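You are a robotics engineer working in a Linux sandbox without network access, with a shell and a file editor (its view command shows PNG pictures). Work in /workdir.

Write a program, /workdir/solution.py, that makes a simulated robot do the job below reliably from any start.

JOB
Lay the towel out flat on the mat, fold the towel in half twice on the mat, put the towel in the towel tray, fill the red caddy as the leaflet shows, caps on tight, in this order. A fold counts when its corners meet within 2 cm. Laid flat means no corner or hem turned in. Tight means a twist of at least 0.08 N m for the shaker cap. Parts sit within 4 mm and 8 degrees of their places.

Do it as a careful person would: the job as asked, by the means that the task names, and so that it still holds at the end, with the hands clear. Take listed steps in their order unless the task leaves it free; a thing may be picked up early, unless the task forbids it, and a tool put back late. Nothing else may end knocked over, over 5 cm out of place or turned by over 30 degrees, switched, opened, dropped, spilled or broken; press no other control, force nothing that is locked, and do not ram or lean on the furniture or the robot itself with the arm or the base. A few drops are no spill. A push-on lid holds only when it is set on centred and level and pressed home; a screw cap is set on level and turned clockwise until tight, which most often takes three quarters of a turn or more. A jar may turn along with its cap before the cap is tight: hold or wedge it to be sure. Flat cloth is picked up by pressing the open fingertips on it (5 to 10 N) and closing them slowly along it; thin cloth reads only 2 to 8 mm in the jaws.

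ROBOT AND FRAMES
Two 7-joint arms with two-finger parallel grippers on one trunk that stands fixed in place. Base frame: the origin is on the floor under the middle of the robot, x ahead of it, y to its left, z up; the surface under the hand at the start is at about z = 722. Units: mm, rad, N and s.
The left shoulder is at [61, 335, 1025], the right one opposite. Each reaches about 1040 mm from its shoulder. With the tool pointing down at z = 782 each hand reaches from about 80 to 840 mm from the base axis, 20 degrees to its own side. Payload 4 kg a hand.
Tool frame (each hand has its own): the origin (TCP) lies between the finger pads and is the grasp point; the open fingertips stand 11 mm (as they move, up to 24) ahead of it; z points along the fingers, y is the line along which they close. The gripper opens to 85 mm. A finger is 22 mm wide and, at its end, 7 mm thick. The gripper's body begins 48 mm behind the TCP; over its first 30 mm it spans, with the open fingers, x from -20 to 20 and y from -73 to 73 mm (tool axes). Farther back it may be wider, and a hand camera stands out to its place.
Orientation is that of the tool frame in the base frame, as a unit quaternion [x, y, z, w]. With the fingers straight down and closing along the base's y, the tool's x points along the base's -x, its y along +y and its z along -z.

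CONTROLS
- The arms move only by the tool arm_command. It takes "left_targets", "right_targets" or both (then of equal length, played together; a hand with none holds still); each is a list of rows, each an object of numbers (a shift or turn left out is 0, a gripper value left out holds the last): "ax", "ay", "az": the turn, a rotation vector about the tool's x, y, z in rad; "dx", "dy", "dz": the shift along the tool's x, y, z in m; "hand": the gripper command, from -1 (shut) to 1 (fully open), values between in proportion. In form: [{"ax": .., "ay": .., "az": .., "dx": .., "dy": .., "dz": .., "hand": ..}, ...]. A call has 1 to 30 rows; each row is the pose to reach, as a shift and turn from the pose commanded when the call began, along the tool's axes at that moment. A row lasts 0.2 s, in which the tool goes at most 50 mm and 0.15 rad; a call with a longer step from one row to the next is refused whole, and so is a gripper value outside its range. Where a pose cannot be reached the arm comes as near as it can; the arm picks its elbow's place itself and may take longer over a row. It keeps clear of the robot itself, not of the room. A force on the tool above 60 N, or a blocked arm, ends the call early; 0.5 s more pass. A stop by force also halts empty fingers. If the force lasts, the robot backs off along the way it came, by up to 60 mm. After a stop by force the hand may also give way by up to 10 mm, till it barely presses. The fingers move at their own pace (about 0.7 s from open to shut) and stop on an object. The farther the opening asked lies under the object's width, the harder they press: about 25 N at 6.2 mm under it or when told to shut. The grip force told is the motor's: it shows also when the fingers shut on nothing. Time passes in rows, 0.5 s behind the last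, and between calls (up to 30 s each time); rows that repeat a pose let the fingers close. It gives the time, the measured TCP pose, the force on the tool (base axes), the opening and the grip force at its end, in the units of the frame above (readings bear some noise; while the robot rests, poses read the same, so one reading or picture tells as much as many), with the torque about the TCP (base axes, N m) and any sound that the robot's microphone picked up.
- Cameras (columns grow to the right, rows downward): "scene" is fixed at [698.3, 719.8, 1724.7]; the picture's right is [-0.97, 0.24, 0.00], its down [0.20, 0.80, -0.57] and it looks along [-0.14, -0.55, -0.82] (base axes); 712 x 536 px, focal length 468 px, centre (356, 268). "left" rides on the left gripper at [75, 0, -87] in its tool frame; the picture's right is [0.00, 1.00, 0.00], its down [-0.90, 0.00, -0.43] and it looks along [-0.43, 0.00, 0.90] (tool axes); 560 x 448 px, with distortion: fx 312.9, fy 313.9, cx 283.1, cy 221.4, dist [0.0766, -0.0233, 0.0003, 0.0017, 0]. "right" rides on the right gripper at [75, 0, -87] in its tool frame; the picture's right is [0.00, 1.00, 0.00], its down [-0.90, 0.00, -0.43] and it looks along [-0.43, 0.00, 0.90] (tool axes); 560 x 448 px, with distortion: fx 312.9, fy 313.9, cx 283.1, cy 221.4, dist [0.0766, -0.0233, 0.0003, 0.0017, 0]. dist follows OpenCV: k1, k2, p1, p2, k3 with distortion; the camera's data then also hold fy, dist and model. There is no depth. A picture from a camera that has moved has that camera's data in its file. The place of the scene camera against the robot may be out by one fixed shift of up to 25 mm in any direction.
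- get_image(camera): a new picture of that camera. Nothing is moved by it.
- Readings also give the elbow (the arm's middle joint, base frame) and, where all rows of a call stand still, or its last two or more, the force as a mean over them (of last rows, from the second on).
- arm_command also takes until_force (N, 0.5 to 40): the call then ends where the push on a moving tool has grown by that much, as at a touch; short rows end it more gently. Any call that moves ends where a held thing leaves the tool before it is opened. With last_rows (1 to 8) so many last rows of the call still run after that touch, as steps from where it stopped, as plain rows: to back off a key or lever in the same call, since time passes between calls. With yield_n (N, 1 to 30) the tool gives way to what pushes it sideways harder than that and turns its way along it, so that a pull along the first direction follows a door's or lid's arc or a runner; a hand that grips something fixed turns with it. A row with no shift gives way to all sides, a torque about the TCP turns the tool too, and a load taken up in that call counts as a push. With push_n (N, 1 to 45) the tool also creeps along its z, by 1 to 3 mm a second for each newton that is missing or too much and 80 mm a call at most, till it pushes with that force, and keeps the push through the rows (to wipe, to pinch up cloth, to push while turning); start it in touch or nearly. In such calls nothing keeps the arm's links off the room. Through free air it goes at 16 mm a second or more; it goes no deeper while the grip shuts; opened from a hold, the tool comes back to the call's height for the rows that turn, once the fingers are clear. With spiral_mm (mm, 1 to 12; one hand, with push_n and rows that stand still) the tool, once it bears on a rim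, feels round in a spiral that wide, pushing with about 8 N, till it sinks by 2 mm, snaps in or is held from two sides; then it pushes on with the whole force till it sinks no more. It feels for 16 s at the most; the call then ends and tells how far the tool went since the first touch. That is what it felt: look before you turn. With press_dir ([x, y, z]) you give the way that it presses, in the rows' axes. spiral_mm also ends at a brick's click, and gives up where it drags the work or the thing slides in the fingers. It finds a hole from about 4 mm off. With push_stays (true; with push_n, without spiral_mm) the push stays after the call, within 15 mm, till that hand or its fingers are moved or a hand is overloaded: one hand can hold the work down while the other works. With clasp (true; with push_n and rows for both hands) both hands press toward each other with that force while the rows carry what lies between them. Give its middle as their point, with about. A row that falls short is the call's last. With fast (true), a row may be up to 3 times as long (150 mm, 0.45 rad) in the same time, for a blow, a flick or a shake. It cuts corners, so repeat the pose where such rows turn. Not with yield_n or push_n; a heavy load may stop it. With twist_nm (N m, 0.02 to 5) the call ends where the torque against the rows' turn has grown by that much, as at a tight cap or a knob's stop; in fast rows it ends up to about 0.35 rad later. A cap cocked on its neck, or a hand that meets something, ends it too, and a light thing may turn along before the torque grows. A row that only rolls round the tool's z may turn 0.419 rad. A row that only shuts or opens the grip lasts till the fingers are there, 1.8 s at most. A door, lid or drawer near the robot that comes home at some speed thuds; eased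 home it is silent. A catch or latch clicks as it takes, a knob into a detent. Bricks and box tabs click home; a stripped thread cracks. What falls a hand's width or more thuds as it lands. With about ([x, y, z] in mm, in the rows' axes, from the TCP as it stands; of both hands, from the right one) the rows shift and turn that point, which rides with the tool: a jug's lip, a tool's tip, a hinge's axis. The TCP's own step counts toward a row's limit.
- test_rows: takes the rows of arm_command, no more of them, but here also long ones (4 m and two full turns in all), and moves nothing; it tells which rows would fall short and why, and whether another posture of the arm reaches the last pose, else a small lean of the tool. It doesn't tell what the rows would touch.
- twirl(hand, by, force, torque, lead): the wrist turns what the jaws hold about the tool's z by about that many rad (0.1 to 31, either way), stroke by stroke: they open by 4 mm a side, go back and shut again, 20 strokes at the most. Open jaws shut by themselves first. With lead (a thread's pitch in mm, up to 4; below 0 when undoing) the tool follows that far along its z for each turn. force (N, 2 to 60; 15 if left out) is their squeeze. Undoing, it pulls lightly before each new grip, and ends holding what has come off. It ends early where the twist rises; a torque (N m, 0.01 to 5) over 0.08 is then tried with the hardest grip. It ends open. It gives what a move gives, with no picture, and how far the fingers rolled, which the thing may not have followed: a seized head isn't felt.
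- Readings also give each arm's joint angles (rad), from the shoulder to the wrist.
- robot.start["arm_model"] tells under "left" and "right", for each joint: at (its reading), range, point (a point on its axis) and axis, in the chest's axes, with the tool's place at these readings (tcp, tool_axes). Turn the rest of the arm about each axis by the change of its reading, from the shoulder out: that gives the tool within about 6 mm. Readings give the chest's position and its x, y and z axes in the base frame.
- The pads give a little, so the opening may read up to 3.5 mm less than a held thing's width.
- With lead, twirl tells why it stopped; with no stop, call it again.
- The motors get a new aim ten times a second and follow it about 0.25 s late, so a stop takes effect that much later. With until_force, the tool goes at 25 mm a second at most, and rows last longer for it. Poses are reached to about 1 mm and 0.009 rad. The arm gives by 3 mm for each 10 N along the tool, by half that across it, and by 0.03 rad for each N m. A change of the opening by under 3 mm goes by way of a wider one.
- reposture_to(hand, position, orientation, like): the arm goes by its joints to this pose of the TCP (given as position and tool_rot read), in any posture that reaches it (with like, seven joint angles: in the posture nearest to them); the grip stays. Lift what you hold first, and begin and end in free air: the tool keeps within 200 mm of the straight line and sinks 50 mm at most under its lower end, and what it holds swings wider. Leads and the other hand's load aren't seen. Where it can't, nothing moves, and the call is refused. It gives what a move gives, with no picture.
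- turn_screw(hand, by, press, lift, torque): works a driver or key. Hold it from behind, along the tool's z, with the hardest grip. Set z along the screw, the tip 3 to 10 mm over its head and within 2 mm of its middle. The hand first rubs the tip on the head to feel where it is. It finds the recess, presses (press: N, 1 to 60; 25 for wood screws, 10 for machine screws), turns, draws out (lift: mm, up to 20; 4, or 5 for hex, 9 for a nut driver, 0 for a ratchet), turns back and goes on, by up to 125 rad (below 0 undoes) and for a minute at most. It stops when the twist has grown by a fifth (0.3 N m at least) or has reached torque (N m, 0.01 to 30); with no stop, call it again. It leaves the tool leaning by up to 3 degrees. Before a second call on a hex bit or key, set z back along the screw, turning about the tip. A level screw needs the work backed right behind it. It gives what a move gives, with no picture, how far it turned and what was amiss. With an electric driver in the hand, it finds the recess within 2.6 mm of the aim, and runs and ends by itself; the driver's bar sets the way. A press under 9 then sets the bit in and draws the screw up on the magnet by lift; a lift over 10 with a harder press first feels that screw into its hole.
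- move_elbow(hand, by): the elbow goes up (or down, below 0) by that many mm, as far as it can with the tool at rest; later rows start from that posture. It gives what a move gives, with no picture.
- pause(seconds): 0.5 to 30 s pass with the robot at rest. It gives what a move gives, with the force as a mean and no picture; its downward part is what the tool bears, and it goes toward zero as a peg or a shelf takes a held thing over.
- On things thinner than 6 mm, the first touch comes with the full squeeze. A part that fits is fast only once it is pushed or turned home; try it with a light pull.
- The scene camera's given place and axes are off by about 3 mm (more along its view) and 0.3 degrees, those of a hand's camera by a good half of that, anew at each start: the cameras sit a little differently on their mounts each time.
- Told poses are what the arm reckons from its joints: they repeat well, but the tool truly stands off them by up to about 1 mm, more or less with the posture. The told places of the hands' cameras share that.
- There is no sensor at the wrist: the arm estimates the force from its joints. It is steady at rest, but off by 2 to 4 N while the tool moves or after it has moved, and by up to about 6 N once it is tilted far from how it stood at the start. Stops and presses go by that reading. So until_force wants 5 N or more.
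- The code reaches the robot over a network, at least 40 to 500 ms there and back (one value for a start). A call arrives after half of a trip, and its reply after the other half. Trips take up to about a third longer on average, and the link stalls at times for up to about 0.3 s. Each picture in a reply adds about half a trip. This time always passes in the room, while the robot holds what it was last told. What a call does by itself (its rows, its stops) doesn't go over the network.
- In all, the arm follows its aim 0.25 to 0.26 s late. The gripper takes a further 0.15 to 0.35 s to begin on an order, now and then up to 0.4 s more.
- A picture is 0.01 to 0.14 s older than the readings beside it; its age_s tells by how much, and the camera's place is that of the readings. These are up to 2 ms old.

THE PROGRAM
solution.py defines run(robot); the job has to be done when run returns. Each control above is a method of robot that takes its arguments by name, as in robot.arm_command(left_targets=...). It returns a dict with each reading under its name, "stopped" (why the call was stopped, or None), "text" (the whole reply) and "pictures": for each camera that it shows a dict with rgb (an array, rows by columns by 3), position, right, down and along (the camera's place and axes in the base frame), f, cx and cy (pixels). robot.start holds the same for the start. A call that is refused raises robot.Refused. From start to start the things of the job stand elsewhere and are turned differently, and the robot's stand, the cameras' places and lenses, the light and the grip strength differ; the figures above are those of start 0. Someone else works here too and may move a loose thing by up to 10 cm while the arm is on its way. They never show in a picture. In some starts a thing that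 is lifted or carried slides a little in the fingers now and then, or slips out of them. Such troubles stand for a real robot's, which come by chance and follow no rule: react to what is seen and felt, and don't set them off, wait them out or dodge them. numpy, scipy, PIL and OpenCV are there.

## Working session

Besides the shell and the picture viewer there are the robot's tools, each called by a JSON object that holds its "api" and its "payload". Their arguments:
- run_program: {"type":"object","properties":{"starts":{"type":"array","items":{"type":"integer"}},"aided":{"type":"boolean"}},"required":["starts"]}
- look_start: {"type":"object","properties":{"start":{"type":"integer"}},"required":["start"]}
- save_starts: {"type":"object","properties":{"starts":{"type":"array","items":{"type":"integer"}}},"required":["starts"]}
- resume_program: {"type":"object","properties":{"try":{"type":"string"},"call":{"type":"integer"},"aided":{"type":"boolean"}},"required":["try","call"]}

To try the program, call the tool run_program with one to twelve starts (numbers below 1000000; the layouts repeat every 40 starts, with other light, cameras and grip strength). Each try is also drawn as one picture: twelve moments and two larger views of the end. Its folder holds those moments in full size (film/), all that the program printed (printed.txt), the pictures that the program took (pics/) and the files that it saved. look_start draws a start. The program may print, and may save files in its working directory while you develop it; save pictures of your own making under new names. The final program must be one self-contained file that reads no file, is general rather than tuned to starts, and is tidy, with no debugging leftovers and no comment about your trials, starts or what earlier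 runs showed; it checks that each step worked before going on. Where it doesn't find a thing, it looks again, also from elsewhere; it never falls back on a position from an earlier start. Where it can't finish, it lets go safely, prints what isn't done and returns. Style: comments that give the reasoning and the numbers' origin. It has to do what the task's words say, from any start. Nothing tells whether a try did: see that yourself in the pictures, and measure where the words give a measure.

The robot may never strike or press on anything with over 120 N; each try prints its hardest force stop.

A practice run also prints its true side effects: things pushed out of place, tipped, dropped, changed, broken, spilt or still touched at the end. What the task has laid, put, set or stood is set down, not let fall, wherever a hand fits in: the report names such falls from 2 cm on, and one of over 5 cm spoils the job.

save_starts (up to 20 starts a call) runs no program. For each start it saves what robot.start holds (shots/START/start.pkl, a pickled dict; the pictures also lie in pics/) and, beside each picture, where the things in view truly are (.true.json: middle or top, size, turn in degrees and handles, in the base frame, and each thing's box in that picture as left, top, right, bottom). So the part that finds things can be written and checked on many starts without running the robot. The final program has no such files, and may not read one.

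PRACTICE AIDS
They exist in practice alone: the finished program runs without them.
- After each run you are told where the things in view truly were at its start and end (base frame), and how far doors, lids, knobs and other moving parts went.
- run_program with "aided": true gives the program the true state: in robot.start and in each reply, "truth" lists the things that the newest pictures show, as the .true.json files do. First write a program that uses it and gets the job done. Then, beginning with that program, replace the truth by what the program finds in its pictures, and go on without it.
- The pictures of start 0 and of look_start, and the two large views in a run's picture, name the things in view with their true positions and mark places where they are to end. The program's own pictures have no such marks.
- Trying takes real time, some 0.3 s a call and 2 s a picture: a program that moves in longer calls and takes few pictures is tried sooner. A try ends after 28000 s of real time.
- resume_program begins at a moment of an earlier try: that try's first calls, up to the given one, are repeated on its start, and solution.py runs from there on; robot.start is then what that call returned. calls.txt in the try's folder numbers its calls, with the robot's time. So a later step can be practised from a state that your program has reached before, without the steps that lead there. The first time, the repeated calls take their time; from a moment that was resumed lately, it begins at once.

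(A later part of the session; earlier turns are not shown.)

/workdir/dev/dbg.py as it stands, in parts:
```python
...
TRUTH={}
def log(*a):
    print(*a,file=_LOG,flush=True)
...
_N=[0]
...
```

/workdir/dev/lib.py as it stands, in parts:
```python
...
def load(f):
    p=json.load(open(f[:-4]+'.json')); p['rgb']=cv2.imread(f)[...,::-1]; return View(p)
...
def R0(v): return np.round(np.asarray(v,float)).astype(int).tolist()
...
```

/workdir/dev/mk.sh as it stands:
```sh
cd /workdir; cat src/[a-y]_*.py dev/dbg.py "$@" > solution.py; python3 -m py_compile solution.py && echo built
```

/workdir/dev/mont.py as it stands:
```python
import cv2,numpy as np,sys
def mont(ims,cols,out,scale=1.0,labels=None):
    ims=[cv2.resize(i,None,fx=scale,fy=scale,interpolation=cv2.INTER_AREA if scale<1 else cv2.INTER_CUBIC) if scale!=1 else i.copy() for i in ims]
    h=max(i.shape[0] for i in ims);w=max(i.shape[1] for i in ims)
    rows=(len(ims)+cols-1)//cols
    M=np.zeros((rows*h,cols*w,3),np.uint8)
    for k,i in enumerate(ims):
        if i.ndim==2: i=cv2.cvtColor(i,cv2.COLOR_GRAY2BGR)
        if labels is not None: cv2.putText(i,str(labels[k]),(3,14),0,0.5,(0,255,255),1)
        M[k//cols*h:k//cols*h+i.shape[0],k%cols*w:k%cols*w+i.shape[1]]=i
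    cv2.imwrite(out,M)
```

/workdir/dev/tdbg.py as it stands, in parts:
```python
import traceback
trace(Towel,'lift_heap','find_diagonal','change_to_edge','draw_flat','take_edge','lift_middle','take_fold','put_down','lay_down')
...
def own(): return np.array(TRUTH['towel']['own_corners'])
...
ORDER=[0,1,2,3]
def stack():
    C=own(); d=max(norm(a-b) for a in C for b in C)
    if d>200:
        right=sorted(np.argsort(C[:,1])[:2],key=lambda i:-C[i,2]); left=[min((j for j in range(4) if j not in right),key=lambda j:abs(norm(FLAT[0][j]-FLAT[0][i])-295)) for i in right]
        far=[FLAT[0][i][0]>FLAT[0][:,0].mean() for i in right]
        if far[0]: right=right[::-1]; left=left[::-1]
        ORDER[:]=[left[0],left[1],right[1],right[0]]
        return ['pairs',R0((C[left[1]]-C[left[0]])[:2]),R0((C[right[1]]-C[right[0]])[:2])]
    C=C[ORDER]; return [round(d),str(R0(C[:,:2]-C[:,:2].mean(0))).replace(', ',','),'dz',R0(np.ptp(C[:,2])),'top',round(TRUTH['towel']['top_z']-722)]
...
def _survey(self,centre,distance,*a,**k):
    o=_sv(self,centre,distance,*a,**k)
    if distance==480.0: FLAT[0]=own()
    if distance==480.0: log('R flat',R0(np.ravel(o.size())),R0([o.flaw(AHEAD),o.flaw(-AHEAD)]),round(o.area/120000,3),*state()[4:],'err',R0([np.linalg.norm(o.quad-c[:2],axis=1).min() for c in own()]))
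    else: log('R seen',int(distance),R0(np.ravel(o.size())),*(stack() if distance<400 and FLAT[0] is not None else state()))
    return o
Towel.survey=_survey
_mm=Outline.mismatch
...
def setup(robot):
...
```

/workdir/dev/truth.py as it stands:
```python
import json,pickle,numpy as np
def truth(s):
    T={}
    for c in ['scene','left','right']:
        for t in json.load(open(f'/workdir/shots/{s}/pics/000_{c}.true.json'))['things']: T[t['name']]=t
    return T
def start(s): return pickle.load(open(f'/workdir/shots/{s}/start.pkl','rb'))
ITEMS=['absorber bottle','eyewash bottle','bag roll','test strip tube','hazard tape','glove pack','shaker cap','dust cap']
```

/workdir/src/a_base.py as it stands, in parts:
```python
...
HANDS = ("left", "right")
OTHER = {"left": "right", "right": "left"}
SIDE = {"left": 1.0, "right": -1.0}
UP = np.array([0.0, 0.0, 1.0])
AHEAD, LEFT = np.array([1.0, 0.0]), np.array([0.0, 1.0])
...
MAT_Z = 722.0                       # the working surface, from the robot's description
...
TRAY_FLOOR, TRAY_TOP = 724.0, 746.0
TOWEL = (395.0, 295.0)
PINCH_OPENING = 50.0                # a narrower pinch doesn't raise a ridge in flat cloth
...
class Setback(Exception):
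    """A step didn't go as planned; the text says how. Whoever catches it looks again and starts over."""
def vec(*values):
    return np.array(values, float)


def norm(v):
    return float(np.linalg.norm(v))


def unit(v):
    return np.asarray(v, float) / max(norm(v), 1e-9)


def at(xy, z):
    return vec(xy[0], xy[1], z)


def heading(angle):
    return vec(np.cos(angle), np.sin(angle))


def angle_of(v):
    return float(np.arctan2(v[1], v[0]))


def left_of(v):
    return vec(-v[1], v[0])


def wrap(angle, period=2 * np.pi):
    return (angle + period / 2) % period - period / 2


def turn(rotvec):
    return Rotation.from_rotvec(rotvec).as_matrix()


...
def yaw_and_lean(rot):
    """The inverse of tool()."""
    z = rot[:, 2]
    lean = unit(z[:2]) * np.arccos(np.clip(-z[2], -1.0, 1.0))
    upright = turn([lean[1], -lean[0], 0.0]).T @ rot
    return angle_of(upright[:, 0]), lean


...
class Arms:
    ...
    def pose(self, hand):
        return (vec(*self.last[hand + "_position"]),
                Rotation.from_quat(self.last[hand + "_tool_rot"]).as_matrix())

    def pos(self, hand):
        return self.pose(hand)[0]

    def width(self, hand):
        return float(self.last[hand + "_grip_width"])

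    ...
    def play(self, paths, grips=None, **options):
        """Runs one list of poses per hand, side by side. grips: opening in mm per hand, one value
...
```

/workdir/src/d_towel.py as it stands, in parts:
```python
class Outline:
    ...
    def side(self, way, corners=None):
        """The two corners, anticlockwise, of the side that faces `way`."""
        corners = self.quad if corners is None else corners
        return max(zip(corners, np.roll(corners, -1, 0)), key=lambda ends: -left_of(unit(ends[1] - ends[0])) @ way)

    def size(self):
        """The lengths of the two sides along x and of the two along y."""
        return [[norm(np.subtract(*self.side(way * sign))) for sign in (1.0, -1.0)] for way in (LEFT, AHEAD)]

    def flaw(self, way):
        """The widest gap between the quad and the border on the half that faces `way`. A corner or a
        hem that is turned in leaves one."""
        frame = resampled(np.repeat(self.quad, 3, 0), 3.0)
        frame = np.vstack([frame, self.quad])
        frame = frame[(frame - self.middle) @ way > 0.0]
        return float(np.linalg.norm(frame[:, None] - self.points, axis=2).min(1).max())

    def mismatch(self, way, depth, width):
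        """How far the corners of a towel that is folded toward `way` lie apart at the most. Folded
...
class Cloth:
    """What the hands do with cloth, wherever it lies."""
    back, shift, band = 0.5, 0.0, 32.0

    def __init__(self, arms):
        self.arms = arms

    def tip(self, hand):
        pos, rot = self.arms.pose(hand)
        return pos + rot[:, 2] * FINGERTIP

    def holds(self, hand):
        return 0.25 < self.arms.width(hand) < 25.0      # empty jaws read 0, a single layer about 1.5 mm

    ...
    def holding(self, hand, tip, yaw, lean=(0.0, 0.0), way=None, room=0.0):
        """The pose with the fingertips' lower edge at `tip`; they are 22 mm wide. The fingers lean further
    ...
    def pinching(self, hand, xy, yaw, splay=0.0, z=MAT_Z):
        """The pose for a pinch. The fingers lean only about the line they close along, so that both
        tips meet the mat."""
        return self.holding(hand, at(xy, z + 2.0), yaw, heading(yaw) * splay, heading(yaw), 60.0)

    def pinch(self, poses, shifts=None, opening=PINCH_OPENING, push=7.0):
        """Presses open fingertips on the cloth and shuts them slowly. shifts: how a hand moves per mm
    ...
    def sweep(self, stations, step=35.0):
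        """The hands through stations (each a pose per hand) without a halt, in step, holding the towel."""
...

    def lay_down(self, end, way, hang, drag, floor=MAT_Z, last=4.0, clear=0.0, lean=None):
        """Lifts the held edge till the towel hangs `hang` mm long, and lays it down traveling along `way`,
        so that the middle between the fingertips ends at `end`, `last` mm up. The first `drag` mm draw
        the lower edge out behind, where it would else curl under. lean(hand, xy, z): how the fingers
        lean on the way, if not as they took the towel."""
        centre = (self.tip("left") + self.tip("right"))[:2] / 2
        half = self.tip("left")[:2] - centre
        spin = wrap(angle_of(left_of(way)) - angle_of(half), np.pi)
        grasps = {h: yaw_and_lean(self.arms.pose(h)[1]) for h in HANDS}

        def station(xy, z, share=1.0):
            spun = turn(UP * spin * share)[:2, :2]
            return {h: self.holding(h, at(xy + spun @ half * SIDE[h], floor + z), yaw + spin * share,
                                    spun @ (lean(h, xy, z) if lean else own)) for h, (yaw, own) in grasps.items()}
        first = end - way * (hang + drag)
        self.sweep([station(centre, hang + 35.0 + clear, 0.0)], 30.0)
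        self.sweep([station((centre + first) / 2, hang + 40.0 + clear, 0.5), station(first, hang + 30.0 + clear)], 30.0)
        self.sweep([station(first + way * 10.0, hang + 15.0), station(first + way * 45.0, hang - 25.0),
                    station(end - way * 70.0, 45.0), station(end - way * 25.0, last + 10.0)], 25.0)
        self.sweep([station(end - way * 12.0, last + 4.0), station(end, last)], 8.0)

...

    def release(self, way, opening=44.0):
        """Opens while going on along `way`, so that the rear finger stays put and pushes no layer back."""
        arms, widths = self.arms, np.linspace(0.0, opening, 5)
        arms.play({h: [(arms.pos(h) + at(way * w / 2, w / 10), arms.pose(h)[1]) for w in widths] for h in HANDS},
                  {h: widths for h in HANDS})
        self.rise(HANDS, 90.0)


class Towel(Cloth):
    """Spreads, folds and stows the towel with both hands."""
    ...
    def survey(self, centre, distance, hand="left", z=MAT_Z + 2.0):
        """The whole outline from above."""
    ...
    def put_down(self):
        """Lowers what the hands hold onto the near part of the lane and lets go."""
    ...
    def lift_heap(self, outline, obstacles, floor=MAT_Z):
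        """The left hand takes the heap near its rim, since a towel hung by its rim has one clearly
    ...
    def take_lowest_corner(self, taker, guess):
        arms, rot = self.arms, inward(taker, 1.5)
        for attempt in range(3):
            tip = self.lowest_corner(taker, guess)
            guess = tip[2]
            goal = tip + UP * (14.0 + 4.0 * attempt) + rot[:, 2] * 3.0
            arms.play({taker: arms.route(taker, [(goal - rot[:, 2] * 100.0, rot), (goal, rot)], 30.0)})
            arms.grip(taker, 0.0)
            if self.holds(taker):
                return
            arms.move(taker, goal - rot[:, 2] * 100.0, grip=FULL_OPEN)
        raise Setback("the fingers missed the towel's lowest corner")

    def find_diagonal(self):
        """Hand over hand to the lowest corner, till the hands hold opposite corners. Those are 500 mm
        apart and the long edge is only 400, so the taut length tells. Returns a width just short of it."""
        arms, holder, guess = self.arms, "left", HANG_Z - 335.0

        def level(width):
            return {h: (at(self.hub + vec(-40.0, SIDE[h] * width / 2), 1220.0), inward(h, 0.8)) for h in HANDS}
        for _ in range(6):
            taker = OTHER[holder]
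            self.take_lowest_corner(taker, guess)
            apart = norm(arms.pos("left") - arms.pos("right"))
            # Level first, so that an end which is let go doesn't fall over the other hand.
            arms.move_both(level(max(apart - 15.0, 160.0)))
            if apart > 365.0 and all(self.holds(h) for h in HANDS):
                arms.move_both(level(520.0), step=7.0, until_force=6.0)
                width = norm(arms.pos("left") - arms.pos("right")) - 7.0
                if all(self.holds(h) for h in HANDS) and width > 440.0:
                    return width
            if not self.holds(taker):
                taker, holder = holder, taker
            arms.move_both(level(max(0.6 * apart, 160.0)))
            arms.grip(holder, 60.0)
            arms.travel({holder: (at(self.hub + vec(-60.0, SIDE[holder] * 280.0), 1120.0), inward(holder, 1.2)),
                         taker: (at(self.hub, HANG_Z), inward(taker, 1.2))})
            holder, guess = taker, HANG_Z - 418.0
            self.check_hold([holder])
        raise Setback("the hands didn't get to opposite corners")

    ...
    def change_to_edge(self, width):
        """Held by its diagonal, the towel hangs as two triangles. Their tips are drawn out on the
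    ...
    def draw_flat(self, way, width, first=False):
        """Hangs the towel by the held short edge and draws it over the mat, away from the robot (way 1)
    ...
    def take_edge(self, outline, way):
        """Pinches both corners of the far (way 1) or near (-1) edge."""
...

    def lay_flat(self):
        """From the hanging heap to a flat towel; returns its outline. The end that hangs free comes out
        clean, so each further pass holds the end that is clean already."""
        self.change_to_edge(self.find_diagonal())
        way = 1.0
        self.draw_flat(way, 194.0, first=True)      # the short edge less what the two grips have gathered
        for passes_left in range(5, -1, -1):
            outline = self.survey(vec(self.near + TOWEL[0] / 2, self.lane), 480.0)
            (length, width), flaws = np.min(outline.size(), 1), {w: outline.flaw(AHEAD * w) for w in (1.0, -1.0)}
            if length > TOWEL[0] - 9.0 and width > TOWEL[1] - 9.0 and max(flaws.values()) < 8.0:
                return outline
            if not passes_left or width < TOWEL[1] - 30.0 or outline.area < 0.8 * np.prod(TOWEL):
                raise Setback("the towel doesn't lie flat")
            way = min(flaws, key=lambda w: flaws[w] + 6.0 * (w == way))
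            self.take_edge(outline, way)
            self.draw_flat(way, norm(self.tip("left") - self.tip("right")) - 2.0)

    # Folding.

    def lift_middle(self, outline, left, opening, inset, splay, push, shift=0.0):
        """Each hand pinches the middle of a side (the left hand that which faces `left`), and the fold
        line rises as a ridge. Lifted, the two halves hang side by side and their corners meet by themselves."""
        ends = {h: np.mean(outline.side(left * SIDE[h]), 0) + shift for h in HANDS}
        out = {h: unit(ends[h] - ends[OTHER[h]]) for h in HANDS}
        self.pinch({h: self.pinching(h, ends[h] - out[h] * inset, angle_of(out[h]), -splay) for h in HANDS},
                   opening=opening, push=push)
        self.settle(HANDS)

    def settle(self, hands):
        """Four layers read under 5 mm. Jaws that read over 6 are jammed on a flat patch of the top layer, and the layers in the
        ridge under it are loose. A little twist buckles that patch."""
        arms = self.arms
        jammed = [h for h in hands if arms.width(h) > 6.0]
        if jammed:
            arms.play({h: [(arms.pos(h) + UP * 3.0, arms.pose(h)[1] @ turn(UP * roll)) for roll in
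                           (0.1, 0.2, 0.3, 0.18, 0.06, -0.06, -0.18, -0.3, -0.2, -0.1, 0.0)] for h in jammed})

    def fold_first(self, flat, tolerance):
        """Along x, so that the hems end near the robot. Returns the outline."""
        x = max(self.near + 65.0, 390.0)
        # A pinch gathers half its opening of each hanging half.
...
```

```bash
cd /workdir && cp -r src dev/src_before_sled && python3 - <<'F'
import re
s=open('src/d_towel.py').read()
def rep(a,b,n=1):
    global s
    assert s.count(a)==n,(a,s.count(a))
    s=s.replace(a,b)
rep("    back, shift, band = 0.5, 0.0, 32.0\n","")
# lay_down
i=s.index("    def lay_down("); j=s.index("    def release(")
s=s[:i]+'''    def edge_carrier(self, way, leans):
        """A function that gives both hands' poses for a place of the held edge's middle and a height. The
        edge is turned square to `way` by the given share. leans(z): how each hand's fingers lean there."""
        half = (self.tip("left") - self.tip("right"))[:2] / 2
        spin = wrap(angle_of(left_of(way)) - angle_of(half), np.pi)
        yaws = {h: yaw_and_lean(self.arms.pose(h)[1])[0] for h in HANDS}

        def station(xy, z, share=1.0):
            spun = turn(UP * spin * share)[:2, :2]
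            return {h: self.holding(h, at(xy + spun @ half * SIDE[h], MAT_Z + z), yaws[h] + spin * share, lean)
                    for h, lean in zip(HANDS, leans(z))}
        return station

    def between_tips(self):
        return (self.tip("left") + self.tip("right"))[:2] / 2

    def lay_down(self, end, way, hang, leans):
        """Lifts the held fold till the towel hangs `hang` mm long, and lays it down traveling along `way`,
        so that the middle between the fingertips comes to `end`. The way is 75 mm longer than the
        towel and begins shallow: that draws the hems out behind, where they would else curl under."""
        centre, station, first = self.between_tips(), self.edge_carrier(way, leans), end - way * (hang + 75.0)
        self.sweep([station(centre, 50.0, 0.0), station(centre, hang + 35.0, 0.0)], 30.0)
        self.sweep([station((centre + first) / 2, hang + 40.0, 0.5), station(first, hang + 22.0)], 30.0)
        self.sweep([station(first + way * 5.0, hang + 12.0), station(first + way * 95.0, hang - 35.0),
                    station(end - way * 55.0, 45.0), station(end - way * 25.0, 14.0)], 25.0)
        self.sweep([station(end - way * 12.0, 8.0), station(end, 4.0)], 8.0)
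        self.release(way, 44.0)

'''+s[j:]
rep("def release(self, way, opening=44.0):","def release(self, way, opening):")
rep("goal = tip + UP * (14.0 + 4.0 * attempt)","goal = tip + UP * (16.0 + 4.0 * attempt)")
rep("""        for _ in range(6):
            taker = OTHER[holder]
""","""        for handover in range(7):
            taker = OTHER[holder]
""")
rep("""            if apart > 365.0 and all(self.holds(h) for h in HANDS):
""","""            # The first grip is a pinch beside the rim, which would leave its corner bunched.
            if handover and apart > 365.0 and all(self.holds(h) for h in HANDS):
""")
i=s.index("    def lay_flat(")
s=s[:i]+'''    def lay_flat(self):
        """From the hanging heap to a flat towel; returns its outline. The end that hangs free comes out
        clean, so each further pass holds the end that is clean already. A corner that hanging hasn't
        freed is caught in itself, and is taken in hand."""
        self.change_to_edge(self.find_diagonal())
        way, before = 1.0, {1.0: 0.0, -1.0: 0.0}
        self.draw_flat(way, 194.0, first=True)      # the short edge less what the two grips have gathered
        for passes_left in range(5, -1, -1):
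            outline = self.survey(vec(self.near + TOWEL[0] / 2, self.lane), 480.0)
            (length, width), flaws = np.min(outline.size(), 1), {w: outline.flaw(AHEAD * w) for w in (1.0, -1.0)}
            if length > TOWEL[0] - 9.0 and abs(width - TOWEL[1]) < 9.0 and max(flaws.values()) < 8.0:
                return outline
            if not passes_left or abs(width - TOWEL[1]) > 30.0 or outline.area < 0.8 * np.prod(TOWEL):
                raise Setback("the towel doesn't lie flat")
            caught = flaws[-way] > 8.0 and abs(flaws[-way] - before[-way]) < 4.0
            way, before = -way if caught else min(flaws, key=lambda w: flaws[w] + 6.0 * (w == way)), flaws
            self.take_edge(outline, way)
            self.draw_flat(way, norm(self.tip("left") - self.tip("right")) - 2.0)

    # Folding.

    def lift_middle(self, outline, left, opening, inset, splay, push, shift=0.0):
        """Each hand pinches the middle of a side (the left hand that which faces `left`), and the fold
        line rises as a ridge. Lifted, the two halves hang side by side and their corners meet by themselves."""
        ends = {h: np.mean(outline.side(left * SIDE[h]), 0) + shift for h in HANDS}
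        out = {h: unit(ends[h] - ends[OTHER[h]]) for h in HANDS}
        self.pinch({h: self.pinching(h, ends[h] - out[h] * inset, angle_of(out[h]), -splay) for h in HANDS},
                   opening=opening, push=push)
        self.settle(HANDS)

    def settle(self, hands):
        """Four layers read under 5 mm. Jaws that read over 6 are jammed on a flat patch of the top layer,
        and the layers in the ridge under it are loose. A little twist buckles that patch."""
        arms = self.arms
        jammed = [h for h in hands if arms.width(h) > 6.0]
        if jammed:
            arms.play({h: [(arms.pos(h) + UP * 3.0, arms.pose(h)[1] @ turn(UP * roll)) for roll in
                           (0.1, 0.2, 0.3, 0.18, 0.06, -0.06, -0.18, -0.3, -0.2, -0.1, 0.0)] for h in jammed})

    def fold_first(self, flat, tolerance):
        """Along x, so that the hems end near the robot. Returns the outline."""
        x = max(self.near + 65.0, 390.0)
        self.lift_middle(flat, LEFT, PINCH_OPENING, 14.0, 0.0, 7.0)
        leans = [yaw_and_lean(self.arms.pose(h)[1])[1] for h in HANDS]
        # A pinch gathers half its opening of each hanging half.
        self.lay_down(vec(x + 175.0, self.lane), AHEAD, 175.0, lambda z: leans)
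        once = self.survey(vec(x + 100.0, self.lane), 380.0)
        if once.mismatch(AHEAD, 199.0, 296.0) > tolerance:
            raise Setback("the corners don't meet after the first fold")
        return once

    def fold_second(self, once, tray, tolerance):
        """Along y, so that the fold ends facing the tray. Returns the outline. The hands work one behind
        the other, 145 mm apart, so they splay; aloft the near one also leans to pass under the far arm."""
        end = vec(max(tray[0][0], 420.0), self.mat[1] - 140.0)
        self.lift_middle(once, -AHEAD, 60.0, 26.0, 0.22, 9.0, LEFT * 1.0)
        self.lay_down(end, -LEFT, 120.0, lambda z: (vec(0.35, -0.3 * (z > 60.0)), vec(-0.22, 0.0)))
        twice = self.survey(end + LEFT * 45.0, 330.0)
        if twice.mismatch(-LEFT, 148.0, 200.0) > tolerance:
            raise Setback("the corners don't meet after the second fold")
        return twice

    # Into the tray.

    def take_fold(self, folded, band, leans):
        """Both hands take the second fold, where all layers are joined. The inner finger pins the towel
        `band` mm from it. The outer one, tilted lower, scoops the fold up against it. The near hand
        goes first and then leans out of the other's way."""
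        near, far = folded.side(-LEFT)
        along, opening, tilt = unit(far - near), band + 14.0, 0.2
        inside = left_of(along)
        for hand, corner, lean in zip(HANDS, (near, far), leans):
            toward = along * SIDE[hand]
            tip = at(corner + toward * 20.0 + inside * (band - opening / 2), MAT_Z + 2.0 + tilt * opening / 2)
            yaw = angle_of(-toward)
            self.pinch({hand: self.holding(hand, tip, yaw, inside * tilt, toward, 60.0)}, {hand: inside}, opening, 8.0)
            self.sweep([{hand: self.holding(hand, self.tip(hand) + UP * 7.0, yaw, lean)}])

    def stow(self, folded, tray):
        """Draws the towel by its fold over the tray's rim, like a sledge. It stays nearly level all the
        way, so its layers hardly slide. Returns its outline in the tray."""
        centre, way, band = tray[0], -left_of(heading(tray[1])), 26.0
        leans = (vec(0.2, -0.6), vec(-0.15, 0.0))
        self.take_fold(folded, band, leans)
        station = self.edge_carrier(way, lambda z: leans)
        # The rim stands 105 mm before the middle and 24 mm high; the fingertips pass 26 mm above it.
        self.sweep([station(self.between_tips() + way * 25.0, 25.0, 0.3), station(centre - way * 135.0, 50.0),
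                    station(centre - way * 80.0, 50.0), station(centre + way * 5.0, 42.0),
                    station(centre + way * (80.0 - band), 12.0)], 20.0)
        self.release(way, 30.0)
        return self.survey(centre, 330.0, "right", TRAY_FLOOR + 4.0)
'''
open('src/d_towel.py','w').write(s)
t=open('dev/tdbg.py').read()
t=t.replace("""        if far[0]: right=right[::-1]; left=left[::-1]
        ORDER[:]=[left[0],left[1],right[1],right[0]]""","""        if far[0]: right=right[::-1]; left=left[::-1]
        ORDER[:]=[right[0],right[1],left[1],left[0]]""")
t=t.replace("""    return o
Towel.survey""","""    DUMP.append(dict(n=_N[0],distance=distance,points=o.points.tolist(),own=own().tolist(),order=list(ORDER),top=TRUTH['towel']['top_z'])); json.dump(DUMP,open('outl.json','w'))
    return o
DUMP=[]
Towel.survey""").replace("import traceback","import traceback,json")
open('dev/tdbg.py','w').write(t)
F
sed -n '/^def stack/,/^FLAT/p' dev/tdbg.py
cat > dev/e20.py <<'F'
def body(robot):
    A,T,K,heap,tray=setup(robot); log('R mat',R0(T.mat))
    done=0
    for k in range(4):
        try:
            o=T.survey(heap,420.0,z=735.0)
            T.lift_heap(o,np.zeros((0,3)))
            o=T.stow(T.fold_second(T.fold_first(T.lay_flat(),60.0),tray,60.0),tray); o.mismatch(-LEFT,148.0,200.0); return
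        except Setback as e:
            log('R SETBACK',e); T.put_down(); heap=vec(T.near+190,T.lane)
F
cat dev/lib.py; python3 -c "
import json;print(json.load(open('/workdir/dev/order.json')))"
```

```text
def stack():
    C=own(); d=max(norm(a-b) for a in C for b in C)
    if d>200:
        right=sorted(np.argsort(C[:,1])[:2],key=lambda i:-C[i,2]); left=[min((j for j in range(4) if j not in right),key=lambda j:abs(norm(FLAT[0][j]-FLAT[0][i])-295)) for i in right]
        far=[FLAT[0][i][0]>FLAT[0][:,0].mean() for i in right]
        if far[0]: right=right[::-1]; left=left[::-1]
        ORDER[:]=[right[0],right[1],left[1],left[0]]
        return ['pairs',R0((C[left[1]]-C[left[0]])[:2]),R0((C[right[1]]-C[right[0]])[:2])]
    C=C[ORDER]; return [round(d),str(R0(C[:,:2]-C[:,:2].mean(0))).replace(', ',','),'dz',R0(np.ptp(C[:,2])),'top',round(TRUTH['towel']['top_z']-722)]
FLAT=[None]
import sys,glob,json,os,re;sys.path.insert(0,'/workdir/dev')
exec(''.join(open(f).read() for f in sorted(glob.glob('/workdir/src/[a-y]_*.py'))))
from truth import truth,start,ITEMS
from mont import mont
def pics(run): return [f for f in sorted(glob.glob(f'/workdir/runs/{run}/pics/*.png')) if not os.path.basename(f).startswith('000')]
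def load(f):
    p=json.load(open(f[:-4]+'.json')); p['rgb']=cv2.imread(f)[...,::-1]; return View(p)
def bgr(v): return np.ascontiguousarray(v.rgb[...,::-1].astype(np.uint8))
def dot(im,p,c=(0,0,255),r=4): cv2.circle(im,(int(round(p[0])),int(round(p[1]))),r,c,1)
def R0(v): return np.round(np.asarray(v,float)).astype(int).tolist()
def R1(v): return np.round(np.asarray(v,float),1).tolist()
def logpics(run):
    """[(file, truth corners or None, previous log line)]"""
    L=open(f'/workdir/runs/{run}/log.txt').read().split('\n'); fs=pics(run); out=[]
    for i,l in enumerate(L):
        if l.startswith('  pic'):
            m=re.search(r'T (\[\[.*\]\])',l); out.append([None,np.array(eval(m.group(1)),float) if m else None,L[i-1]])
    for o,f in zip(out,fs[-len(out):]): o[0]=f
    return out
def dataset(n='019'):
    out={}
    for d in sorted(glob.glob(f'/workdir/runs/{n}_*')):
        run=d.split('/')[-1]; M=json.load(open(d+'/meta.json')); fs=pics(run)[-len(M['meta']):]
        out[int(run.split('start')[1])]=([dict(m,file=f) for m,f in zip(M['meta'],fs)],M['truth'])
    return out
def before(run,key,n=1):
    """files of the n pictures taken last before each log line matching key"""
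    L=open(f'/workdir/runs/{run}/log.txt').read().split('\n'); fs=pics(run); tot=sum(l.startswith('  pic') for l in L); fs=fs[-tot:]; k=-1; out=[]
    for l in L:
        if l.startswith('  pic'): k+=1
        if re.search(key,l): out+=fs[max(k-n+1,0):k+1]
    return out
def runs(n): return [d.split('/')[-1] for d in sorted(glob.glob(f'/workdir/runs/{n}_*'))]
PAL=np.array([(0,0,0),(255,255,255),(0,0,255),(0,128,255),(0,255,255),(0,200,0),(180,180,0),(255,60,0),(200,0,150)],np.uint8)
{'[418, 66, 723]': [1, 2, 3, 0], '[413, 13, 724]': [1, 2, 3, 0], '[462, 69, 726]': [1, 2, 3, 0], '[406, -34, 726]': [1, 2, 3, 0], '[411, -31, 726]': [1, 2, 3, 0], '[407, -40, 725]': [1, 2, 3, 0]}
```

```bash
cd /workdir && ls runs | grep '^053' | tr '\n' ' '; bash dev/mk.sh dev/tdbg.py dev/e20.py
```

```text
053_start0 053_start1 053_start13 053_start14 053_start25 053_start30 053_start32 053_start33 053_start36 053_start47 053_start50 053_start58 built
```

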